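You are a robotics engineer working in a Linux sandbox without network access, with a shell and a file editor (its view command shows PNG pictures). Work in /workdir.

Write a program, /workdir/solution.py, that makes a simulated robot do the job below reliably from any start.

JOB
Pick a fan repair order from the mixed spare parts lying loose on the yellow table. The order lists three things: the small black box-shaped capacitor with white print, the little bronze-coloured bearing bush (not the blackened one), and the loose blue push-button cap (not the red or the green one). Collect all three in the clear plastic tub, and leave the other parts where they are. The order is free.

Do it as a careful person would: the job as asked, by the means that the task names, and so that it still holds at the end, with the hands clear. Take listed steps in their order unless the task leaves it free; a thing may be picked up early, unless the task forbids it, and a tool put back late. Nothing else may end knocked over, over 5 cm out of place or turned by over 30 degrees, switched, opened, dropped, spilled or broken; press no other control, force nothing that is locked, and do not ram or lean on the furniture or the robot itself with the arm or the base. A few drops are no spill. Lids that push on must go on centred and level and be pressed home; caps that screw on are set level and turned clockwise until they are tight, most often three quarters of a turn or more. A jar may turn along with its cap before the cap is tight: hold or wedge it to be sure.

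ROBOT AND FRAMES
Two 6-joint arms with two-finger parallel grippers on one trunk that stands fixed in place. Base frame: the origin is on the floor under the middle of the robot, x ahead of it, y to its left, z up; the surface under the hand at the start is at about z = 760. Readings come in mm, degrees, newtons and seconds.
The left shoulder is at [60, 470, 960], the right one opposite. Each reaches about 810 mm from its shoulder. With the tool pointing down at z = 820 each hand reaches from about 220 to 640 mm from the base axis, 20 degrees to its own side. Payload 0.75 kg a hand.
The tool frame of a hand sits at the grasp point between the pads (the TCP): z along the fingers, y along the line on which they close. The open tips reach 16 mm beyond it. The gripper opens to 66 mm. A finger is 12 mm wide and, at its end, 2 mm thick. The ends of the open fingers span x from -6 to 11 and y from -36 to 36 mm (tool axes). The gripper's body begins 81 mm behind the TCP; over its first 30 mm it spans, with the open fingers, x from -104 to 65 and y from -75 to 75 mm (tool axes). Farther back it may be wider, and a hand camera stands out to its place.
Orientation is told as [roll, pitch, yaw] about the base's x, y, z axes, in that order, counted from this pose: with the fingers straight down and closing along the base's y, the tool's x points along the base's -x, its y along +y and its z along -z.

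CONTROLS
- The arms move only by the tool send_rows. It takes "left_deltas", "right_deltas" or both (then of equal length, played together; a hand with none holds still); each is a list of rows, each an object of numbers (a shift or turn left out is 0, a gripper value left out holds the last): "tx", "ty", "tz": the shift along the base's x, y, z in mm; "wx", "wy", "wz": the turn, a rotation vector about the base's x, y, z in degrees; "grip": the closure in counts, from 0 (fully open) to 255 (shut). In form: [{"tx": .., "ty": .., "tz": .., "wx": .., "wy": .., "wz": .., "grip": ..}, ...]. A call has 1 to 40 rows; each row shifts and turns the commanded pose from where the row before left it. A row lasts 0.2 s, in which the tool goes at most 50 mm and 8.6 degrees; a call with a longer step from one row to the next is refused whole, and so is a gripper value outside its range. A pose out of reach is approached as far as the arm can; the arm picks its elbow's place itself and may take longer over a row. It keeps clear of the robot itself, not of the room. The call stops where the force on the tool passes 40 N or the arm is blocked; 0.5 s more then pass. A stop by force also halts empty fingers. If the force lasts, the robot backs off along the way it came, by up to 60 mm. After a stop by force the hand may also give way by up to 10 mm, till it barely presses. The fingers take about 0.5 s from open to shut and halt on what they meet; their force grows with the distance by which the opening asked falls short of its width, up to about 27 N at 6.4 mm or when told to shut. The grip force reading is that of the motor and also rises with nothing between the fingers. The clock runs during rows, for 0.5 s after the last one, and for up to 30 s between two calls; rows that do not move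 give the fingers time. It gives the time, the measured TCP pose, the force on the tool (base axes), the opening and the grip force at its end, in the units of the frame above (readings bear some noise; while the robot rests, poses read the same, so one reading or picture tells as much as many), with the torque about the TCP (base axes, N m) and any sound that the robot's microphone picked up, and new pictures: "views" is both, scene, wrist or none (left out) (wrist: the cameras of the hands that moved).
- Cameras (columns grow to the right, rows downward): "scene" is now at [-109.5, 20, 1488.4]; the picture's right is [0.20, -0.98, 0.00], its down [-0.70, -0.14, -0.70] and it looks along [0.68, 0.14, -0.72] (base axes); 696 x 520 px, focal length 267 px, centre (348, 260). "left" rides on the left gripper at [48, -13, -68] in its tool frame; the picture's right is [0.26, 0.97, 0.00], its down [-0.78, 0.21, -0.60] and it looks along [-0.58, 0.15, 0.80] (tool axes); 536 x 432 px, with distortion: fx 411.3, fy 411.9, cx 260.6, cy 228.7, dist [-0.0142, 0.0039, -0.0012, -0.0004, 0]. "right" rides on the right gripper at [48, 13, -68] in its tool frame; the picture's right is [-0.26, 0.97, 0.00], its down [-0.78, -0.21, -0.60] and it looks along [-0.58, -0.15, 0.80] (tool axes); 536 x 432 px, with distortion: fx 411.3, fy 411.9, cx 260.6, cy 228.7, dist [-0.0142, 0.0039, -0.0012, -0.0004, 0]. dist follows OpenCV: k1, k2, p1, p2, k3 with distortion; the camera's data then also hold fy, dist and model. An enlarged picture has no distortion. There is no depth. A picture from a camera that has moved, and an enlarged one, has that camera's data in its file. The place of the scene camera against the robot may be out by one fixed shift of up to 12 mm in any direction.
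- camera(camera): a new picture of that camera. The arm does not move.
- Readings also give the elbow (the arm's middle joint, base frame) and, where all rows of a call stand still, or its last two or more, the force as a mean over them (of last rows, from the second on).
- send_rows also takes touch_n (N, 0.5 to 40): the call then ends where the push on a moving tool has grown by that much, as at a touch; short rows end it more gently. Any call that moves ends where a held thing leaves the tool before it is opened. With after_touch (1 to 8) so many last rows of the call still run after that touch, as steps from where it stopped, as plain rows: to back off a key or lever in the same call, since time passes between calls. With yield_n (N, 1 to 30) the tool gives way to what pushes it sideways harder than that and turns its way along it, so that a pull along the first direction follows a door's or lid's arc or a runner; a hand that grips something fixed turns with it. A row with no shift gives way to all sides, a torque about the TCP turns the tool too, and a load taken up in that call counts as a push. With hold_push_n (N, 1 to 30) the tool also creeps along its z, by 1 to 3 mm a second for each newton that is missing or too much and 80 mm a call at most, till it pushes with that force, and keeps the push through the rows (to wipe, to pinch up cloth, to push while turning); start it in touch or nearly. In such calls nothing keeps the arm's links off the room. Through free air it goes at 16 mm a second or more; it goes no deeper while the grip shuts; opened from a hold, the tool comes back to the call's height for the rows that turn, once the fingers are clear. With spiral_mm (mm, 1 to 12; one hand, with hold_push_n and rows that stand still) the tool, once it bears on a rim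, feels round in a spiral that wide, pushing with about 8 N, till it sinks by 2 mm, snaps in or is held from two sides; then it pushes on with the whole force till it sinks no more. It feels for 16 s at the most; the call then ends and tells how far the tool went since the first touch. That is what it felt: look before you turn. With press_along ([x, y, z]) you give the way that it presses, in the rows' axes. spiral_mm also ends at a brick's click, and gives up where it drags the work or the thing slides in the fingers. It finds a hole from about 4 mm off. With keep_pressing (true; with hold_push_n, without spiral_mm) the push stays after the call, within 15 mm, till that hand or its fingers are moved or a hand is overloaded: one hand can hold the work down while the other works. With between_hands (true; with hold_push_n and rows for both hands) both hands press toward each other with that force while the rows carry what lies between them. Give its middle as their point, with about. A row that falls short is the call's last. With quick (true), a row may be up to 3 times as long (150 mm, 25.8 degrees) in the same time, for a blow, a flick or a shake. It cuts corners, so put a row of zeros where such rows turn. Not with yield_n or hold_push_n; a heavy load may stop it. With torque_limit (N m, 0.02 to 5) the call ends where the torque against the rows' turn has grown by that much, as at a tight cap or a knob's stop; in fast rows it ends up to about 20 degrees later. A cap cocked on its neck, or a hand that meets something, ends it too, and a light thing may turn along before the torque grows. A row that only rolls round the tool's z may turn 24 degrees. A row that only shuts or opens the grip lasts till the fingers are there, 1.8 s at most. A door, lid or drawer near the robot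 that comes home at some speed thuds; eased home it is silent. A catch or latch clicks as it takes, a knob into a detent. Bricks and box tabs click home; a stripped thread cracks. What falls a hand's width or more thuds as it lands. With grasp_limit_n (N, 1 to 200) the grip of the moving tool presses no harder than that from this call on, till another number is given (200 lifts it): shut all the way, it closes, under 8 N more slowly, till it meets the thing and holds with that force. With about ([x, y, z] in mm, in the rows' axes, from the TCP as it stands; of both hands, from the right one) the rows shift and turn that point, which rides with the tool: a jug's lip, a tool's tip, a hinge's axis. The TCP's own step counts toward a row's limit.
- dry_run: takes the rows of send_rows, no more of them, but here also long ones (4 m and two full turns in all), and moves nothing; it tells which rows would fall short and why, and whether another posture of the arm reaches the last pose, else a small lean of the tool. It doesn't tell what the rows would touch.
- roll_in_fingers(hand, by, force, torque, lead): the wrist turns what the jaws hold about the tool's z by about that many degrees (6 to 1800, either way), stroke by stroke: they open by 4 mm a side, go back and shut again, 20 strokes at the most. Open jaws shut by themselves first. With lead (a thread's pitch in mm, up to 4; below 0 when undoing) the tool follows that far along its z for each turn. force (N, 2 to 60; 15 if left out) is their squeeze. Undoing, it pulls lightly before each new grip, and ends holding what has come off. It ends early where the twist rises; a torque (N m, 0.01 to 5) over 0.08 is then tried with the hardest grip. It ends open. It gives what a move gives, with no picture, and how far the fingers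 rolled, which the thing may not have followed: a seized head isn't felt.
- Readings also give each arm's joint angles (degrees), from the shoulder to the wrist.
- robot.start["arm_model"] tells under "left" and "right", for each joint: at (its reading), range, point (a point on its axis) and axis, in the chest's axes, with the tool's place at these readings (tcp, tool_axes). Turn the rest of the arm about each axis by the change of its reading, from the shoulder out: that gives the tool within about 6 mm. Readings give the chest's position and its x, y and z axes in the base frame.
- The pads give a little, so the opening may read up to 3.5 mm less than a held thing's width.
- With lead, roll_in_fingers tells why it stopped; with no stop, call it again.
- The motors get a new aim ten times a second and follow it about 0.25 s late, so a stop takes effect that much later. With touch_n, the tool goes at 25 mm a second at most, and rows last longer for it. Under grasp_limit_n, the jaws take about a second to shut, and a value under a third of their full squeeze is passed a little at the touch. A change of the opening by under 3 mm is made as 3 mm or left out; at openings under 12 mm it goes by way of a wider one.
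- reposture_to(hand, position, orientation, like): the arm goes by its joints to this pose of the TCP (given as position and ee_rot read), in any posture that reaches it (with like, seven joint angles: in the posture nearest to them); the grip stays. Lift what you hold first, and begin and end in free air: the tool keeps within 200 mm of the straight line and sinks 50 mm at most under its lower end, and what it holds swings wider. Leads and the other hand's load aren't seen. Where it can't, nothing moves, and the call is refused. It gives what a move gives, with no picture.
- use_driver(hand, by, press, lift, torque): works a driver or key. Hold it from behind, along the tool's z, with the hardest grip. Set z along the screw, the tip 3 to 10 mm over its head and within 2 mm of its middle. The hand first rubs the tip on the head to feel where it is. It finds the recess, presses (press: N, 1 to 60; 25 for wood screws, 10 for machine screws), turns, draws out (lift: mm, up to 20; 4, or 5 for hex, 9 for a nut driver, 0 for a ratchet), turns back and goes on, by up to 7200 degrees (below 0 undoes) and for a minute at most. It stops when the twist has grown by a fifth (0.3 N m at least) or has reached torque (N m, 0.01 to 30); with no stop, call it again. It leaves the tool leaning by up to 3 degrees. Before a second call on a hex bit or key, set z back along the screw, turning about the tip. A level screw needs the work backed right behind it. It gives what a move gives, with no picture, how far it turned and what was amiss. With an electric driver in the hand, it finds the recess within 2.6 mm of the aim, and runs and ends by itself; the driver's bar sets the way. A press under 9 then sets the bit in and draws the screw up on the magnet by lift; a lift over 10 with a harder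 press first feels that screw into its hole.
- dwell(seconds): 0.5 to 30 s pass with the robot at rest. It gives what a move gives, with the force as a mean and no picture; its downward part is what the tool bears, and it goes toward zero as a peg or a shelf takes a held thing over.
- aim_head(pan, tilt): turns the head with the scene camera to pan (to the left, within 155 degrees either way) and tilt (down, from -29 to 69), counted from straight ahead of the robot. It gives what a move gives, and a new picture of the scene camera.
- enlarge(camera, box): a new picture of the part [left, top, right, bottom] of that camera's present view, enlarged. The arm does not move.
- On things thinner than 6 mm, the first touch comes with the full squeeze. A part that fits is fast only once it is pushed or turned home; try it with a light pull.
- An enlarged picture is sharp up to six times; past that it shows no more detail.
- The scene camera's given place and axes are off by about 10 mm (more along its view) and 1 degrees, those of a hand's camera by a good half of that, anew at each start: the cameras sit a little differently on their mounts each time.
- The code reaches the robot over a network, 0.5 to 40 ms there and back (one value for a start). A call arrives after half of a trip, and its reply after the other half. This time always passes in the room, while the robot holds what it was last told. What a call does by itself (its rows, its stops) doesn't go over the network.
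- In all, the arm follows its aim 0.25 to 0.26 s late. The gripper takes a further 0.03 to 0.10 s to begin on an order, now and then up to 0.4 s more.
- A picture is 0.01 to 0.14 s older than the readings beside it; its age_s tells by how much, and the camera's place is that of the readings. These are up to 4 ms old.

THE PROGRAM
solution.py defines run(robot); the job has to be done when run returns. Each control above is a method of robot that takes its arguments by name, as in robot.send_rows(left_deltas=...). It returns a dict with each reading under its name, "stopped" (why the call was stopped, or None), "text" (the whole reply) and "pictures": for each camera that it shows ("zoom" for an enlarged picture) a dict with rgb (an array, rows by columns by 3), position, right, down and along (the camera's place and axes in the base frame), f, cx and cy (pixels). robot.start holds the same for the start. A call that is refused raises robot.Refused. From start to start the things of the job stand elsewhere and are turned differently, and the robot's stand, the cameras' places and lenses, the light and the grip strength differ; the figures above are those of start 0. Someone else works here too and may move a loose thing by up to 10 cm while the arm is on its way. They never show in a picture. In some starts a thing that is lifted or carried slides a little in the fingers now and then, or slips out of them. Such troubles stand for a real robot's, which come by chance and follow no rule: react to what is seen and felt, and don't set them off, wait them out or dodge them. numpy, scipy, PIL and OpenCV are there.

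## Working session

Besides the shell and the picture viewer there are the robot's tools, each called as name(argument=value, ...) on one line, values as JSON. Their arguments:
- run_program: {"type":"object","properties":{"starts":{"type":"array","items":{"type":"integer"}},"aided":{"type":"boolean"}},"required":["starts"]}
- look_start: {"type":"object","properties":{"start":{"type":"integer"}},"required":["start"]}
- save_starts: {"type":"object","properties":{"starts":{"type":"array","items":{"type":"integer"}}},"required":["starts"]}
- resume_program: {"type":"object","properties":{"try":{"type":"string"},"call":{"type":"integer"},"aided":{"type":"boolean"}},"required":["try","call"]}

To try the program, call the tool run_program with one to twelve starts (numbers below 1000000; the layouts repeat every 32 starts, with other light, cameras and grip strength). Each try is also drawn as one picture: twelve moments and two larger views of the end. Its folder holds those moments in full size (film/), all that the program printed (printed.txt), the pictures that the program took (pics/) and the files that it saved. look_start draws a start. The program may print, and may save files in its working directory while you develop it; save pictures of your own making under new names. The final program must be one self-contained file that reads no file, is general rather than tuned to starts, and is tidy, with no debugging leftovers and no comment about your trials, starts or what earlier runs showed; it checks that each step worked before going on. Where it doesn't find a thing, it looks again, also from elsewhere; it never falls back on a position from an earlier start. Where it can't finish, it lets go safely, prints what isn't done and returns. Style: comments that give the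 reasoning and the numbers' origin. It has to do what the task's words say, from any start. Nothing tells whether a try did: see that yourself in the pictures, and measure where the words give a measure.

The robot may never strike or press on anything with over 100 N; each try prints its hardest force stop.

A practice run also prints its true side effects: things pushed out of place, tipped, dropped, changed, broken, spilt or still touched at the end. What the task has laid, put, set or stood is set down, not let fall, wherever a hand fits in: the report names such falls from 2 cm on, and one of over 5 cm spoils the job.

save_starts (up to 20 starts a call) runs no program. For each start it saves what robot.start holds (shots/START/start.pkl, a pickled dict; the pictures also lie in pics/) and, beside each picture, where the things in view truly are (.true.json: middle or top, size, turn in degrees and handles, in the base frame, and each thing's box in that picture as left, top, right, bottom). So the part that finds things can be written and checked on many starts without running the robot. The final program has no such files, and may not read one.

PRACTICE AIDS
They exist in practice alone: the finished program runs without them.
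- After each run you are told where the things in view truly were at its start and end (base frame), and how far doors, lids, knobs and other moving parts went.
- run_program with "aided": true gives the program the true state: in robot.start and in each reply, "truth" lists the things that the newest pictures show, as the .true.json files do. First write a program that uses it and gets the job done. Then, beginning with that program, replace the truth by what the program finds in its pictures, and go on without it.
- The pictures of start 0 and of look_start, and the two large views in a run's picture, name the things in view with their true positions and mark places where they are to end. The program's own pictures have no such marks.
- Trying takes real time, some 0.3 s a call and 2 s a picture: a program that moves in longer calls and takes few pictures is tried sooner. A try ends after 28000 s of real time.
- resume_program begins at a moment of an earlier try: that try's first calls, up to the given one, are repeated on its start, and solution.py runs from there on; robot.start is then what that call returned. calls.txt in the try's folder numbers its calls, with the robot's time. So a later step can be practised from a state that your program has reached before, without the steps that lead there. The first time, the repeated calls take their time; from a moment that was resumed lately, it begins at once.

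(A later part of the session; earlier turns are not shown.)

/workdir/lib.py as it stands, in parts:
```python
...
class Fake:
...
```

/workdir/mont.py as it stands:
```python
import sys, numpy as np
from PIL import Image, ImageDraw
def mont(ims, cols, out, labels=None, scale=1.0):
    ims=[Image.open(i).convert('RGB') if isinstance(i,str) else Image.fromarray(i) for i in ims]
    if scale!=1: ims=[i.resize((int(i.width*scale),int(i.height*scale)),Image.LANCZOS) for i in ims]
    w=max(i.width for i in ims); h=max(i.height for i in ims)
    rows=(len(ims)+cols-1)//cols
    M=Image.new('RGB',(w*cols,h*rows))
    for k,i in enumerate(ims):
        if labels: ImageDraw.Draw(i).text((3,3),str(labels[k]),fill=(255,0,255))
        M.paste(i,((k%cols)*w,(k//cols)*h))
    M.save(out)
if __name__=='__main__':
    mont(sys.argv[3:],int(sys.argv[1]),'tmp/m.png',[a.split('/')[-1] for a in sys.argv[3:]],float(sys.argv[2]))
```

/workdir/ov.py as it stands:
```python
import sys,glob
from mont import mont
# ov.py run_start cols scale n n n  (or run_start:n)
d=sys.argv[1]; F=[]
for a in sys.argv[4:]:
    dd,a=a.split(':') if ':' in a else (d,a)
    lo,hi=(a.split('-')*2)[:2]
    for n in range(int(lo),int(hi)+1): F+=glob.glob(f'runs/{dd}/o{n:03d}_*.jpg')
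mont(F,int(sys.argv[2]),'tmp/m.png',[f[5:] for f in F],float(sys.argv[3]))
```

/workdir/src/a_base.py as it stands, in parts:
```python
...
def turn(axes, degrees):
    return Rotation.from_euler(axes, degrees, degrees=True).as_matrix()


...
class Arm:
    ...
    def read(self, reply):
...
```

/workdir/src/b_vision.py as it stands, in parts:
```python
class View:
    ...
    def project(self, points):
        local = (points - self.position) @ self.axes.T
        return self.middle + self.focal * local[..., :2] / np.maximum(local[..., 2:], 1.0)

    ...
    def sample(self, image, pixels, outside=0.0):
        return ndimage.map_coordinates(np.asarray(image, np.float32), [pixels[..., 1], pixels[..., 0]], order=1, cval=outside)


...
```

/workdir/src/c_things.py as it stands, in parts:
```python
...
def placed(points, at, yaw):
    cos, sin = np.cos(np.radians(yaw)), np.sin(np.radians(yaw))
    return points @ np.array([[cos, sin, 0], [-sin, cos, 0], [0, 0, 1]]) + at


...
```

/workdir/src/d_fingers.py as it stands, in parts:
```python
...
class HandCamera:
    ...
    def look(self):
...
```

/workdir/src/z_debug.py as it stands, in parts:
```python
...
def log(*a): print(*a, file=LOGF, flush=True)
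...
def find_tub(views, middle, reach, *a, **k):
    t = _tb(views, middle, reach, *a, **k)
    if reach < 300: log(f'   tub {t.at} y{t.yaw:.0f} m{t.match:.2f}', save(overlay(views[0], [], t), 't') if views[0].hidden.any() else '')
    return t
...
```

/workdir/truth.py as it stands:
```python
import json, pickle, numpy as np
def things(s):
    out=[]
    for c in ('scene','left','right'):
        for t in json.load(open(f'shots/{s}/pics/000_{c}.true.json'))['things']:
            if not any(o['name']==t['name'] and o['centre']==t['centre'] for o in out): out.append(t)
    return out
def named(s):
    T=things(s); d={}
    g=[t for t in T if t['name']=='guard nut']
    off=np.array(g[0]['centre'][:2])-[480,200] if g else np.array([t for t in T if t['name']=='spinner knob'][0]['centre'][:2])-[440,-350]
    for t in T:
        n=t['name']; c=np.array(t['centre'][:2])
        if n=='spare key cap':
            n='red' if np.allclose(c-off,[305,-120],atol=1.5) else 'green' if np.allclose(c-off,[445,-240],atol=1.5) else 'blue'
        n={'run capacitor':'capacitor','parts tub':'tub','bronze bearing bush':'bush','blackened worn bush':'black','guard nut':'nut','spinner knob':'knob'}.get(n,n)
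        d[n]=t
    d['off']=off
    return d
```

View /workdir/tmp/m.png

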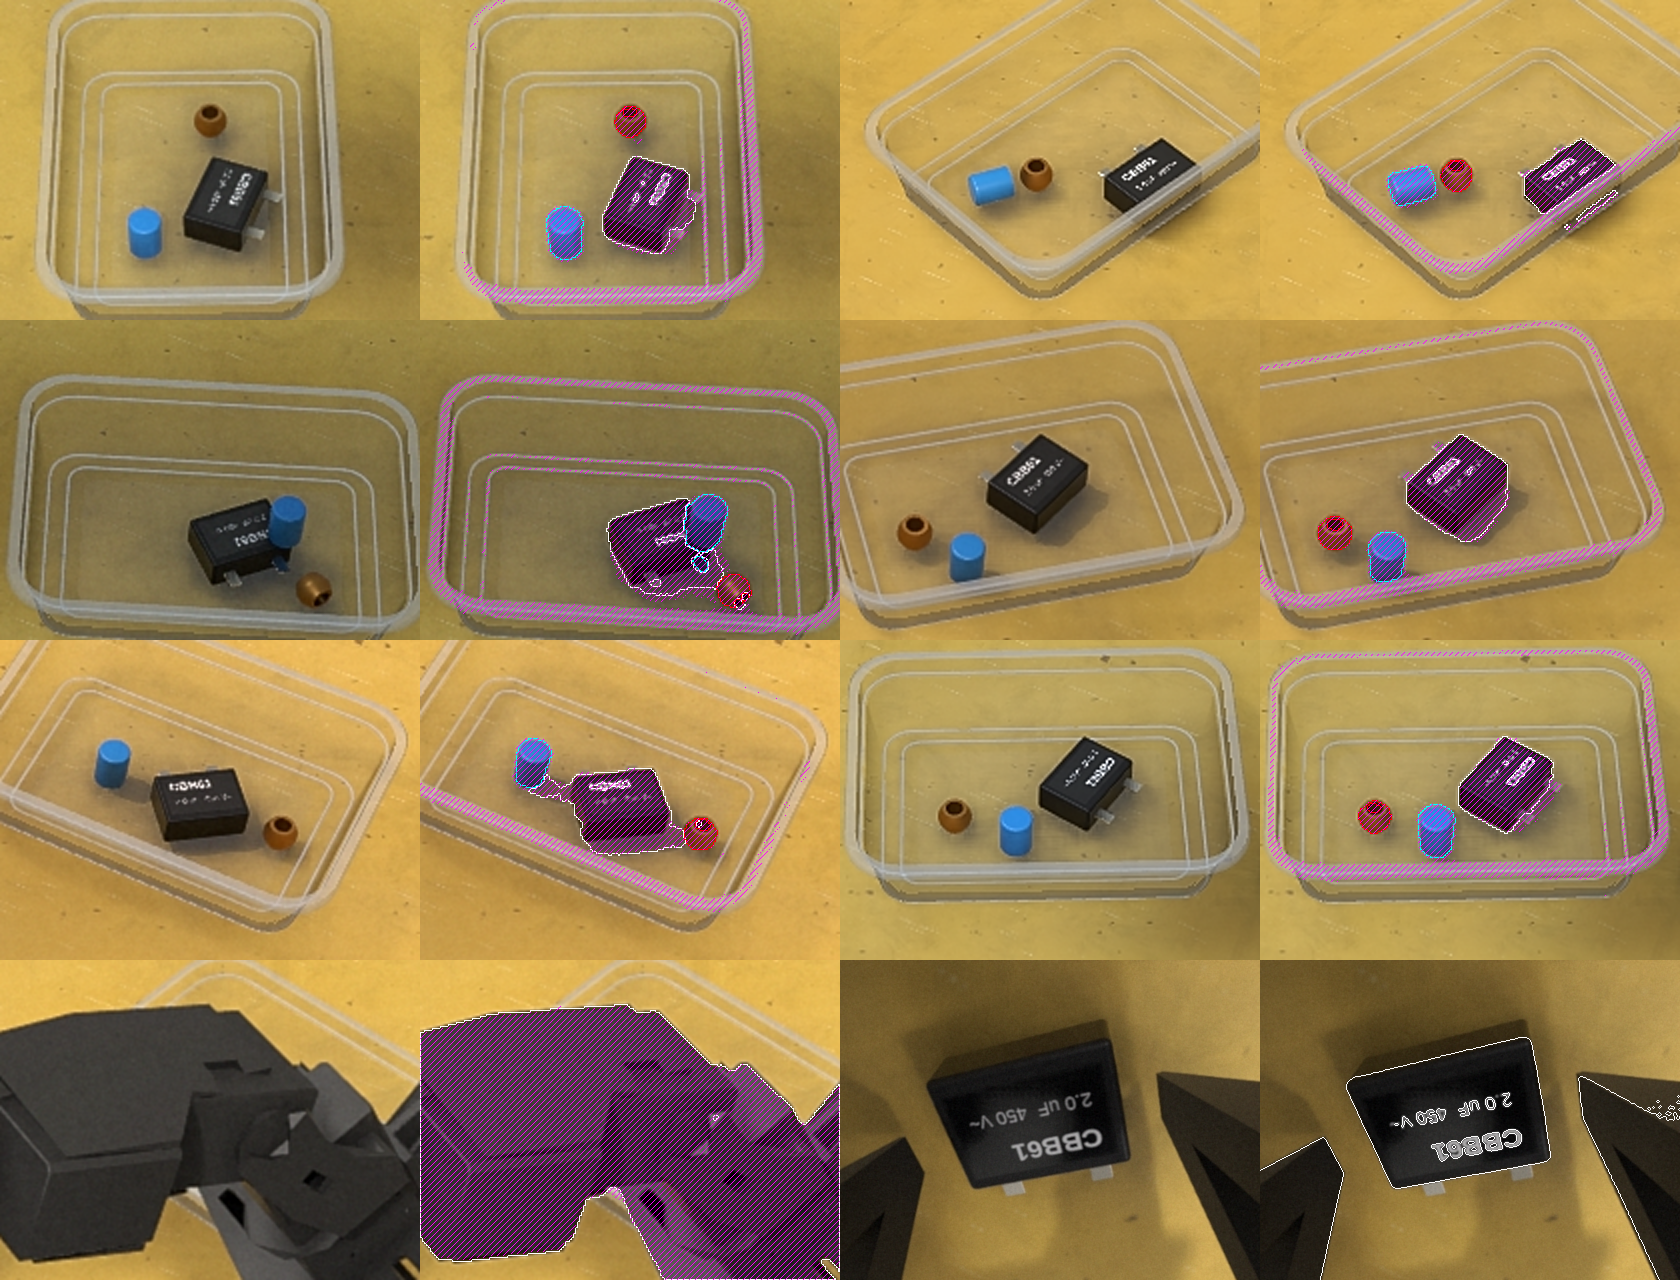

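```bash
cd /workdir && grep -h "tub \[" runs/008_start7/log.txt | head -12; echo; grep -v "^      \.\|#" runs/008_start9/log.txt | cut -c1-150 | sed -n 6,75p; grep -n -B3 "TROUBLE the blue" runs/008_start9/log.txt | cut -c1-200| head -8; for s in 1 2 3 5 6 7 9; do echo $s $(grep touch_down runs/008_start$s/log.txt | sed 's/.*-> \[//; s/\].*//' | awk '{print $3}'); done
```

```text
   tub [489. -31. 760.] y1 m0.34 
   tub [489. -32. 760.] y2 m0.34 
   tub [484.7 -39.2 763. ] y-1 m0.58 9
   tub [486.2 -39.2 760. ] y-1 m0.61 10
   tub [489. -31. 760.] y1 m0.35 
   tub [489. -31. 760.] y1 m0.36 
   tub [485.8 -29.5 766. ] y3 m0.58 19
   tub [487.3 -32.5 763. ] y3 m0.50 20
   tub [489. -31. 760.] y1 m0.35 
   tub [501. -29. 760.] y2 m0.38 
   tub [489. -31. 760.] y1 m0.35 
   tub [502. -28. 760.] y1 m0.45 

== survey
   tub [569.  10. 760.] y138 m0.33 
== pick capacitor
  plan left c23 at [580.3  10.6 760. ] yaw -41 lean 45 open 44 room 9.9
  plan right c50 at [552.9  -7.8 773. ] yaw 43 lean 35 open 44 room 7.5
  plan None
  plan right c1 at [ 527.1 -188.1  760. ] yaw -2 lean 0 open 55 room 25.8
 r go [ 502.1 -187.2  890. ] -2.1 0 -> [ 501.8 -188.2  888.1] err [-0.3 -1.  -1.9] w66.0 sq0.1 F [-16.8 -11.3  -3.1]
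 r go [ 509.6 -187.5  850. ] -> [ 506.9 -189.7  845. ] err [-2.7 -2.2 -5. ] w66.0 sq0.1 F [-8.8 -4.6  3.6]
  plan right c1 at [ 527.1 -188.1  760. ] yaw -2 lean 0 open 55 room 25.8
 r open_to 55.0 -> [ 506.6 -189.9  843.2] err  w54.9 sq0.1 F [-7.8 -4.3  3.2]
 r go [ 518.1 -165.7  815. ] -2.0 0 -> [ 515.6 -167.5  813.3] err [-2.5 -1.8 -1.7] w54.9 sq0.1 F [-16.1 -12.4   2.5]
   tub [576.   3. 760.] y137 m0.38 
 r go [ 525.9 -164.8  769.3] -> [ 526.4 -164.9  767.7] err [ 0.5 -0.  -1.6] w54.9 sq0.0 F [-17.7 -11.8   4.4]
 r nudge [ 527.3 -170.   771. ] -> [ 527.4 -170.6  765.8] err [ 0.1 -0.7 -5.2] w54.9 sq0.1 F [-7.5 -4.6  1.9]
 r nudge [ 527.  -169.   755.9] -> [ 528.1 -170.2  760.4] err [ 1.  -1.2  4.6] w53.6 sq0.1 F [-4.3 -7.8 30.5]
 r touch_down 733.9 -> [ 527.7 -169.   760.5] err  w54.6 sq1.4 F [-0.3  1.4 -0.6]
!! TROUBLE stopped in row 1 (right hand): the force on the tool passed its limit at 42 N (the readings are from after the stop); the commanded pose is
== back_off
 r jump [ 524.8 -171.2  821. ] -2.0 0.0 -> [ 518.4 -175.3  795.6] err [ -6.4  -4.1 -25.4] w53.9 sq0.1 F [21.  13.5 -4. ]
== stand_clear
 r go [ 461.8 -242.7  930. ] -> [ 462.3 -241.5  930. ] err [ 0.5  1.2 -0. ] w53.9 sq0.1 F [15.5  9.6 -1.1]
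 r go [ 330. -400.  990.] 0 0 -> [ 329.3 -401.1  990.1] err [-0.7 -1.1  0.1] w53.9 sq0.0 F [11.9  3.8  1.5]
 r jump [ 330. -400.  990.] -> [ 328.4 -401.5  987.8] err [-1.6 -1.5 -2.2] w53.9 sq0.0 F [-5.4 -2.8  0.9]
 r open_to 66 -> [ 328.4 -401.8  987.5] err  w65.7 sq0.1 F [2.6 0.2 2.4]
== survey
   tub [569.  10. 760.] y138 m0.33 
== pick capacitor
  plan left c23 at [580.3  10.6 760. ] yaw -41 lean 45 open 44 room 9.9
  plan right c50 at [552.9  -7.8 773. ] yaw 43 lean 35 open 44 room 7.5
  plan None
  plan right c1 at [ 527.2 -188.2  760. ] yaw -2 lean 0 open 55 room 25.6
 r go [ 502.2 -168.2  890. ] -2.0 0 -> [ 502.5 -167.2  889.3] err [ 0.3  1.  -0.7] w65.7 sq0.0 F [-17.4 -13.   -2.6]
 r go [ 509.7 -168.5  850. ] -> [ 509.9 -169.1  848. ] err [ 0.2 -0.6 -2. ] w65.7 sq0.0 F [-0.3  0.8  5.2]
  plan right c1 at [ 527.2 -188.2  760. ] yaw -2 lean 0 open 55 room 25.6
 r open_to 55.0 -> [ 510.2 -169.1  846.8] err  w54.9 sq0.1 F [2.8 2.7 5.1]
 r go [ 521.  -165.7  815. ] -2.2 0 -> [ 521.5 -166.4  813.6] err [ 0.5 -0.8 -1.4] w54.9 sq0.0 F [-18.4 -10.8   2.3]
   tub [576.   3. 760.] y137 m0.38 
 r go [ 523.9 -168.3  771.4] -> [ 522.3 -169.1  767.4] err [-1.6 -0.7 -4. ] w54.9 sq0.0 F [2.5 2.2 4.7]
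 r nudge [ 520.  -165.1  779.1] -> [ 519.6 -165.2  766.6] err [ -0.4  -0.1 -12.5] w54.9 sq0.1 F [4.7 2.5 4.3]
 r nudge [ 522.  -164.8  760.2] -> [ 520.1 -164.5  760.5] err [-1.9  0.2  0.3] w56.1 sq4.1 F [-7.6 -0.5 20.5]
 r touch_down 738.2 -> [ 523.2 -162.8  761.1] err  w55.5 sq2.0 F [-12.7  -4.5  11. ]
 r go [ 526.6 -164.7  819.3] -> [ 528.7 -165.8  818.1] err [ 2.1 -1.1 -1.2] w36.3 sq13.6 F [-0.7 -0.2 -7.4]
== deliver
  plan left c23 at [580.3  10.6 760. ] yaw -41 lean 45 open 45 room 9.9
  plan right c52 at [552.9  -7.8 773. ] yaw 43 lean 35 open 45 room 6.9
  plan right c5 at [385.  60. 760.] yaw 58 lean 20 open 45 room 38.3
 r go [366.6  62.  821. ] 58.5 20 -> [366.7  61.7 818.2] err [ 0.1 -0.3 -2.8] w36.3 sq13.4 F [ -7.9 -13.5   3. ]
 r go [374.1  74.1 790. ] -> [373.   73.  786.6] err [-1.1 -1.1 -3.4] w36.3 sq13.4 F [-10.  -18.8   4.2]
 r nudge [376.7  78.5 776. ] -> [376.6  80.  774.6] err [-0.1  1.5 -1.4] w36.3 sq13.7 F [-2.5 -5.6  4.3]
 r touch_down 746.0 -> [376.4  81.1 769.5] err  w36.3 sq13.3 F [ 8.3 10.6  3.7]
 r open_to 45.3 -> [376.7  81.  769.4] err  w45.3 sq0.0 F [5.5 8.9 0.6]
 r go [354.9  45.6 840. ] -> [354.   44.5 840.1] err [-0.9 -1.1  0.1] w45.3 sq0.1 F [11.2 17.6 -4.3]
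== stand_clear
 r go [346.8 -88.9 930. ] -> [346.6 -87.6 930.5] err [-0.2  1.2  0.5] w45.3 sq0.1 F [ 9.  12.6 -1.2]
 r go [ 330. -400.  990.] 0 0 -> [ 331.  -400.1  992.4] err [ 1.  -0.1  2.4] w45.3 sq0.1 F [ 1.5  1.5 -8.6]
 r jump [ 330. -400.  990.] -> [ 330.  -400.7  990.3] err [ 0.  -0.7  0.3] w45.3 sq0.1 F [0.  1.1 5.1]
 r open_to 66 -> [ 330.  -401.8  989.9] err  w66.0 sq0.1 F [4.  0.1 2.5]
== survey
   tub [569.  10. 760.] y138 m0.33 
== pick capacitor
  plan left c23 at [580.3  10.6 760. ] yaw -41 lean 45 open 44 room 9.9
  plan right c50 at [552.9  -7.8 773. ] yaw 43 lean 35 open 44 room 7.5
  plan left c2 at [368.4  52.8 760. ] yaw -119 lean 0 open 55 room 28.5
  plan right c7 at [368.4  52.8 760. ] yaw 61 lean 14 open 55 room 26.1
 l go [375.3  98.1 890. ] -119.1 0 -> [376.2  99.5 886. ] err [ 0.9  1.4 -4. ] w66.0 sq0.1 F [-13.4  17.1  -2.4]
 l go [371.7  91.5 850. ] -> [370.5  92.4 845.5] err [-1.2  0.9 -4.5] w66.0 sq0.0 F [ 3.1 -2.9  5.5]
  plan left c2 at [368.4  52.8 760. ] yaw -122 lean 0 open 55 room 28.8
 l open_to 55.0 -> [370.1  92.1 844.5] err  w54.9 sq0.0 F [ 1.8 -2.9  5.5]
 l go [368.9  72.6 815. ] -122.4 0 -> [367.8  73.4 810.3] err [-1.1  0.8 -4.7] w54.9 sq0.0 F [-10.6  15.4   3. ]
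346-      . [389.7 -36.2 763. ] w32.2 F [-2.3  0.9  6.8] lead [-0.2 -0.5 -0.4  0.2 -0.4 -0.6]
347- l touch_down 746.1 -> [389.7 -36.2 763. ] err  w32.2 sq0.1 F [-2.3  0.9  6.8]
348-   #60 ['green c [ 547.5 -253.1  759.5] y0 m0.91', 'blacken [329.1 -48.  744.3] y0 m0.70']
349:!! TROUBLE the blue cap is not where it was
--
392-      . [391.6 -37.9 762.9] w32.2 F [ 2.9 -3.4  5.3] lead [ 0.1 -0.8 -0.3  0.  -0.3 -0.1]
393- l touch_down 745.8 -> [391.6 -37.9 762.9] err  w32.2 sq0.1 F [ 2.9 -3.4  5.3]
394-   #69 ['green c [ 548.3 -254.7  758.8] y0 m0.91']
1 762.7 762.9 762.7 762.7 762.7 762.5 762.6 763.1 762.6 762.8 762.5 762.8 762.8
2 761.2 774.6 760.7 761.1 770.1 760.9 771.6
3 761.3 762. 776. 761.4 762.9 761.9 780.1 762.3 780.1
5 761.6 766.3 761.4 765.9 762.8 775.2
6 761.9 761.9 761.3 763.2 777.9 767.5 774.9 762.8 766.1
7 760.5 767.2 761.5 769.2 760.8 766.1
9 760.5 761.1 769.5 760.3 771.4 766.1 761.2 761.2 772.8 763. 762.9 764.4 764.4 763.4 762.7
```

```bash
cd /workdir && grep -n "TROUBLE the tub" -B12 runs/008_start9/log.txt | grep -v "^[0-9]*-      \." | cut -c1-150 | head -32; grep -n "TROUBLE the tub" -B4 runs/008_start5/log.txt | cut -c1-150; ls runs/008_start9/ | grep _t.jpg | tr '\n' ' '; grep -B3 "TROUBLE the tub has" runs/008_start7/log.txt | cut -c1-60 | head -4; python3 ov.py 008_start9 4 .8 60 $(ls runs/008_start9/ | grep _t.jpg | head -6 | cut -c2-4) 008_start7:$(grep -B2 "TROUBLE the tub has" runs/008_start7/log.txt | head -1 | sed 's/ *#\([0-9]*\).*/\1/')
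```

```text
151- l nudge [368.7  74.  767.4] -> [368.1  73.3 761.3] err [-0.6 -0.7 -6.1] w54.9 sq0.1 F [-3.3  2.5  3.8]
155- l touch_down 745.4 -> [368.7  74.6 760.3] err  w54.9 sq0.1 F [-8.2  9.4  0.4]
157- l go [370.   75.5 818.4] -> [370.9  76.2 813.2] err [ 0.9  0.6 -5.2] w36.3 sq14.9 F [-2.   2.1 -9.1]
158-== deliver
159-  plan left c23 at [580.3  10.6 760. ] yaw -41 lean 45 open 45 room 9.9
160-  plan right c52 at [552.9  -7.8 773. ] yaw 43 lean 35 open 45 room 6.9
161- l go [551.9  57.1 821. ] -41.4 45 -> [550.9  58.5 814.7] err [-1.   1.4 -6.3] w36.3 sq14.5 F [-12.9  12.1   6.5]
162-   tub [581.3  29.7 757. ] y134 m0.36 26
163:!! TROUBLE the tub is not where it was
164-== back_off
165- l jump [541.   66.5 815.8] -41.4 45.0 -> [540.3  66.6 805.3] err [ -0.7   0.1 -10.5] w36.3 sq14.7 F [13.8 -9.8  1.9]
166-   #27 ['red cap [ 407.  -144.1  760.3] y0 m0.66', 'blue ca [391.6 -57.7 759.5] y0 m0.88', 'green c [ 552.3 -266.2  758.8] y0 m0.84', 'bronze  [ 4
167-   #28 ['red cap [ 407.2 -144.1  760.1] y0 m0.70', 'blue ca [391.5 -57.6 759.4] y0 m0.87', 'green c [ 552.2 -266.2  758.6] y0 m0.85', 'bronze  [ 4
168-   tub [573.   9. 760.] y140 m0.42 
169-== deliver
170-  plan left c24 at [584.3  10.  760. ] yaw -41 lean 45 open 45 room 9.6
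171-  plan right c57 at [568.8  -8.4 773. ] yaw 42 lean 35 open 45 room 7.2
172- l go [555.8  56.4 821. ] -41.3 45 -> [554.2  57.8 818.1] err [-1.6  1.3 -2.9] w36.3 sq15.7 F [-16.2  12.1   2.7]
173-   tub [570.3  36.2 763. ] y138 m0.38 29
174:!! TROUBLE the tub is not where it was
175-== back_off
176- l jump [547.1  64.4 816. ] -41.3 45.0 -> [543.8  66.6 800.5] err [ -3.3   2.3 -15.5] w36.3 sq14.5 F [ 7.2 -5.5  0.1]
177-   #30 ['red cap [ 407.1 -144.1  760.2] y0 m0.68', 'blue ca [391.7 -57.6 759.1] y0 m0.90', 'green c [ 552.4 -266.3  758.7] y0 m0.86', 'bronze  [ 4
178-   #31 ['red cap [ 407.1 -143.9  760.1] y0 m0.66', 'blue ca [391.8 -57.8 758.8] y0 m0.86', 'green c [ 552.  -266.2  758.7] y0 m0.86', 'bronze  [ 4
179-   tub [567.  14. 760.] y141 m0.42 
180-== deliver
181-  plan left c25 at [578.3  15.2 760. ] yaw -41 lean 45 open 45 room 9.0
182-  plan right c55 at [563.1  -3.5 773. ] yaw 43 lean 35 open 45 room 7.5
184- l go [549.8  61.6 821. ] -41.3 45 -> [548.4  62.  820. ] err [-1.4  0.3 -1. ] w36.3 sq14.7 F [-3.5  0.7 -9.1]
185-   tub [564.3  39.7 763. ] y139 m0.39 32
186:!! TROUBLE the tub is not where it was
187-== back_off
108- l go [423.7 -21.  821. ] -79.4 25 -> [423.7 -21.9 819.7] err [-0.  -0.9 -1.3] w14.0 sq14.4 F [-14.3  15.2   2.1]
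109-   tub [433.  -64.9 763. ] y10 m0.54 19
110- l go [425.4 -27.6 793. ] -> [423.2 -27.4 790.3] err [-2.2  0.3 -2.7] w14.0 sq14.6 F [-12.9  15.7   3.4]
111-   tub [436.  -76.9 760. ] y12 m0.36 20
112:!! TROUBLE the tub is not where it was
o026_t.jpg o029_t.jpg o032_t.jpg o035_t.jpg o038_t.jpg o039_t.jpg o050_t.jpg o051_t.jpg    #25 ['blue ca [310.7  30.2 762.8] y0 m0.89']
   #26 ['red cap [313.2 -16.9 760.7] y0 m0.94', 'blue ca [31
   tub [501. -29. 760.] y2 m0.38 
!! TROUBLE the tub has been moved
```

View /workdir/tmp/m.png

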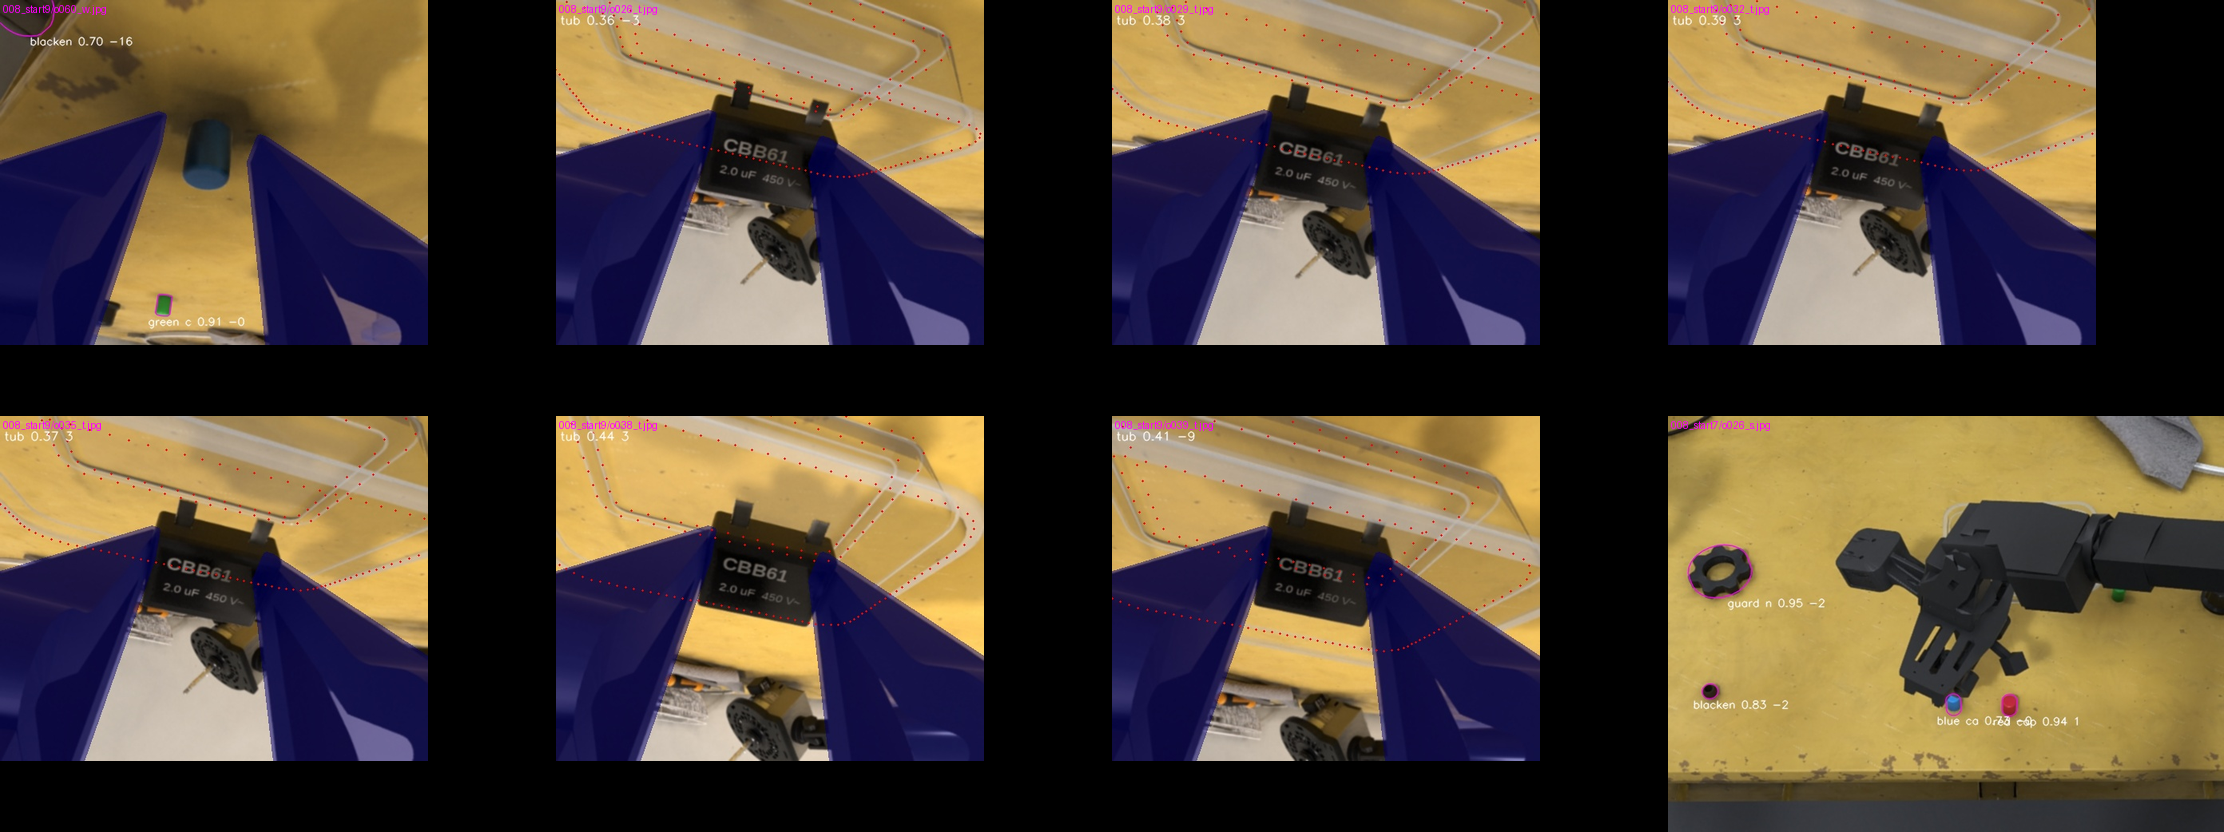

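```bash
cd /workdir && df -h . | tail -1 && cat > t7.py <<'E'
# bundle fit of the tub's pale lines
exec(open('lib.py').read())
D=[]
for s in (3,4,20,23):
    L=pickle.load(open(f'runs/005_start{s}/log.pkl','rb')); T=named(s)['tub']
    R=Fake(L['start']); arms={k:Arm(R,k) for k in ('left','right')}; cams={k:HandCamera(R,a) for k,a in arms.items()}
    for name,side,h,tip,rot,w,r in L['wrist']:
        if name!='parts tub': continue
        a=arms[side]; a.tip,a.rot,a.width=tip,rot,w; R.next=r
        v=cams[side].look(); q=find_tub([v],np.r_[T['centre'][:2],760],30,T['yaw']+np.arange(-6,6.1,2),np.arange(-12,13,3))
        rid=cv2.morphologyEx(v.pale,cv2.MORPH_TOPHAT,np.ones((41,41),np.uint8)); rid=np.clip(rid,0,.25)*~v.hidden
        D.append((v,q,rid,v.position.copy(),v.axes.copy()))
M0=np.array([[57.5,79.5,18,40],[53,75,16,34],[48,70,14,4],[40,62,9,4]],float)
def pts(m): 
    an=np.radians(np.arange(2,360,12)); n=np.c_[np.cos(an),np.sin(an)]; c=np.sign(n)*[m[0]-m[2],m[1]-m[2]]+m[2]*n
    t=np.linspace(-.75,.75,20); S=[np.c_[np.full(20,s*m[0]),t*m[1]] for s in (-1,1)]+[np.c_[t*m[0]*.9,np.full(20,s*m[1])] for s in (-1,1)]
    p=np.vstack([c]+S); return np.c_[p,np.full(len(p),m[3])]
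def score(M,x,d,im):
    v,q,_,p0,A=d; v.axes=A@turn('xy',x[4:6]*.3); P=placed(np.vstack([pts(m) for m in M]),q.at+x[:3],q.yaw+x[3]*.5)
    return -v.sample(im,v.project(P)).sum()
M=M0.copy(); X=np.zeros((len(D),6)); X[:,2]=-2
for sg in (5,3,2,1.5):
    I=[cv2.GaussianBlur(d[2],(0,0),sg) for d in D]
    for it in range(2):
        for i,d in enumerate(D): X[i]=optimize.minimize(lambda x:score(M,x,d,I[i]),X[i],method='L-BFGS-B',options=dict(eps=.05,maxiter=30)).x
        def f(m):
            m=m.reshape(4,4).copy(); m[0,3]=40; return sum(score(m,X[i],d,I[i]) for i,d in enumerate(D))
        M=optimize.minimize(f,M.ravel(),method='L-BFGS-B',options=dict(eps=.05,maxiter=15),bounds=[(m-3,m+3) for m in M0.ravel()]).x.reshape(4,4)
    print(M.tolist() and M)
for x,d in zip(X,D): print(d[1].at[2]+x[2],x[4:]*.3)
E
timeout 550 python3 t7.py | tail -16
```

```text
/dev/vda        252G  2.1G   80G   3% /
[[57.9 78.5 17.2 40. ]
 [55.3 76.4 17.  31.8]
 [47.2 68.7 13.1  3.2]
 [39.  60.5  8.8  5.3]]
[[57.9 78.5 17.2 40. ]
 [55.3 76.4 17.  31.8]
 [47.2 68.7 13.1  3.2]
 [39.  60.5  8.8  5.3]]
766.3168958333304 [ 0.9 -0.7]
764.0804478126233 [ 0.7 -1.1]
765.4541773648722 [ 0.1 -0.4]
760.6209709799206 [ 0.2 -0.4]
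765.5154412587106 [-0.1 -0.7]
765.0657502689515 [-0.1  0.1]
765.077132486473 [-0.7 -0.4]
764.4396893175351 [ 0.1 -0.1]
```

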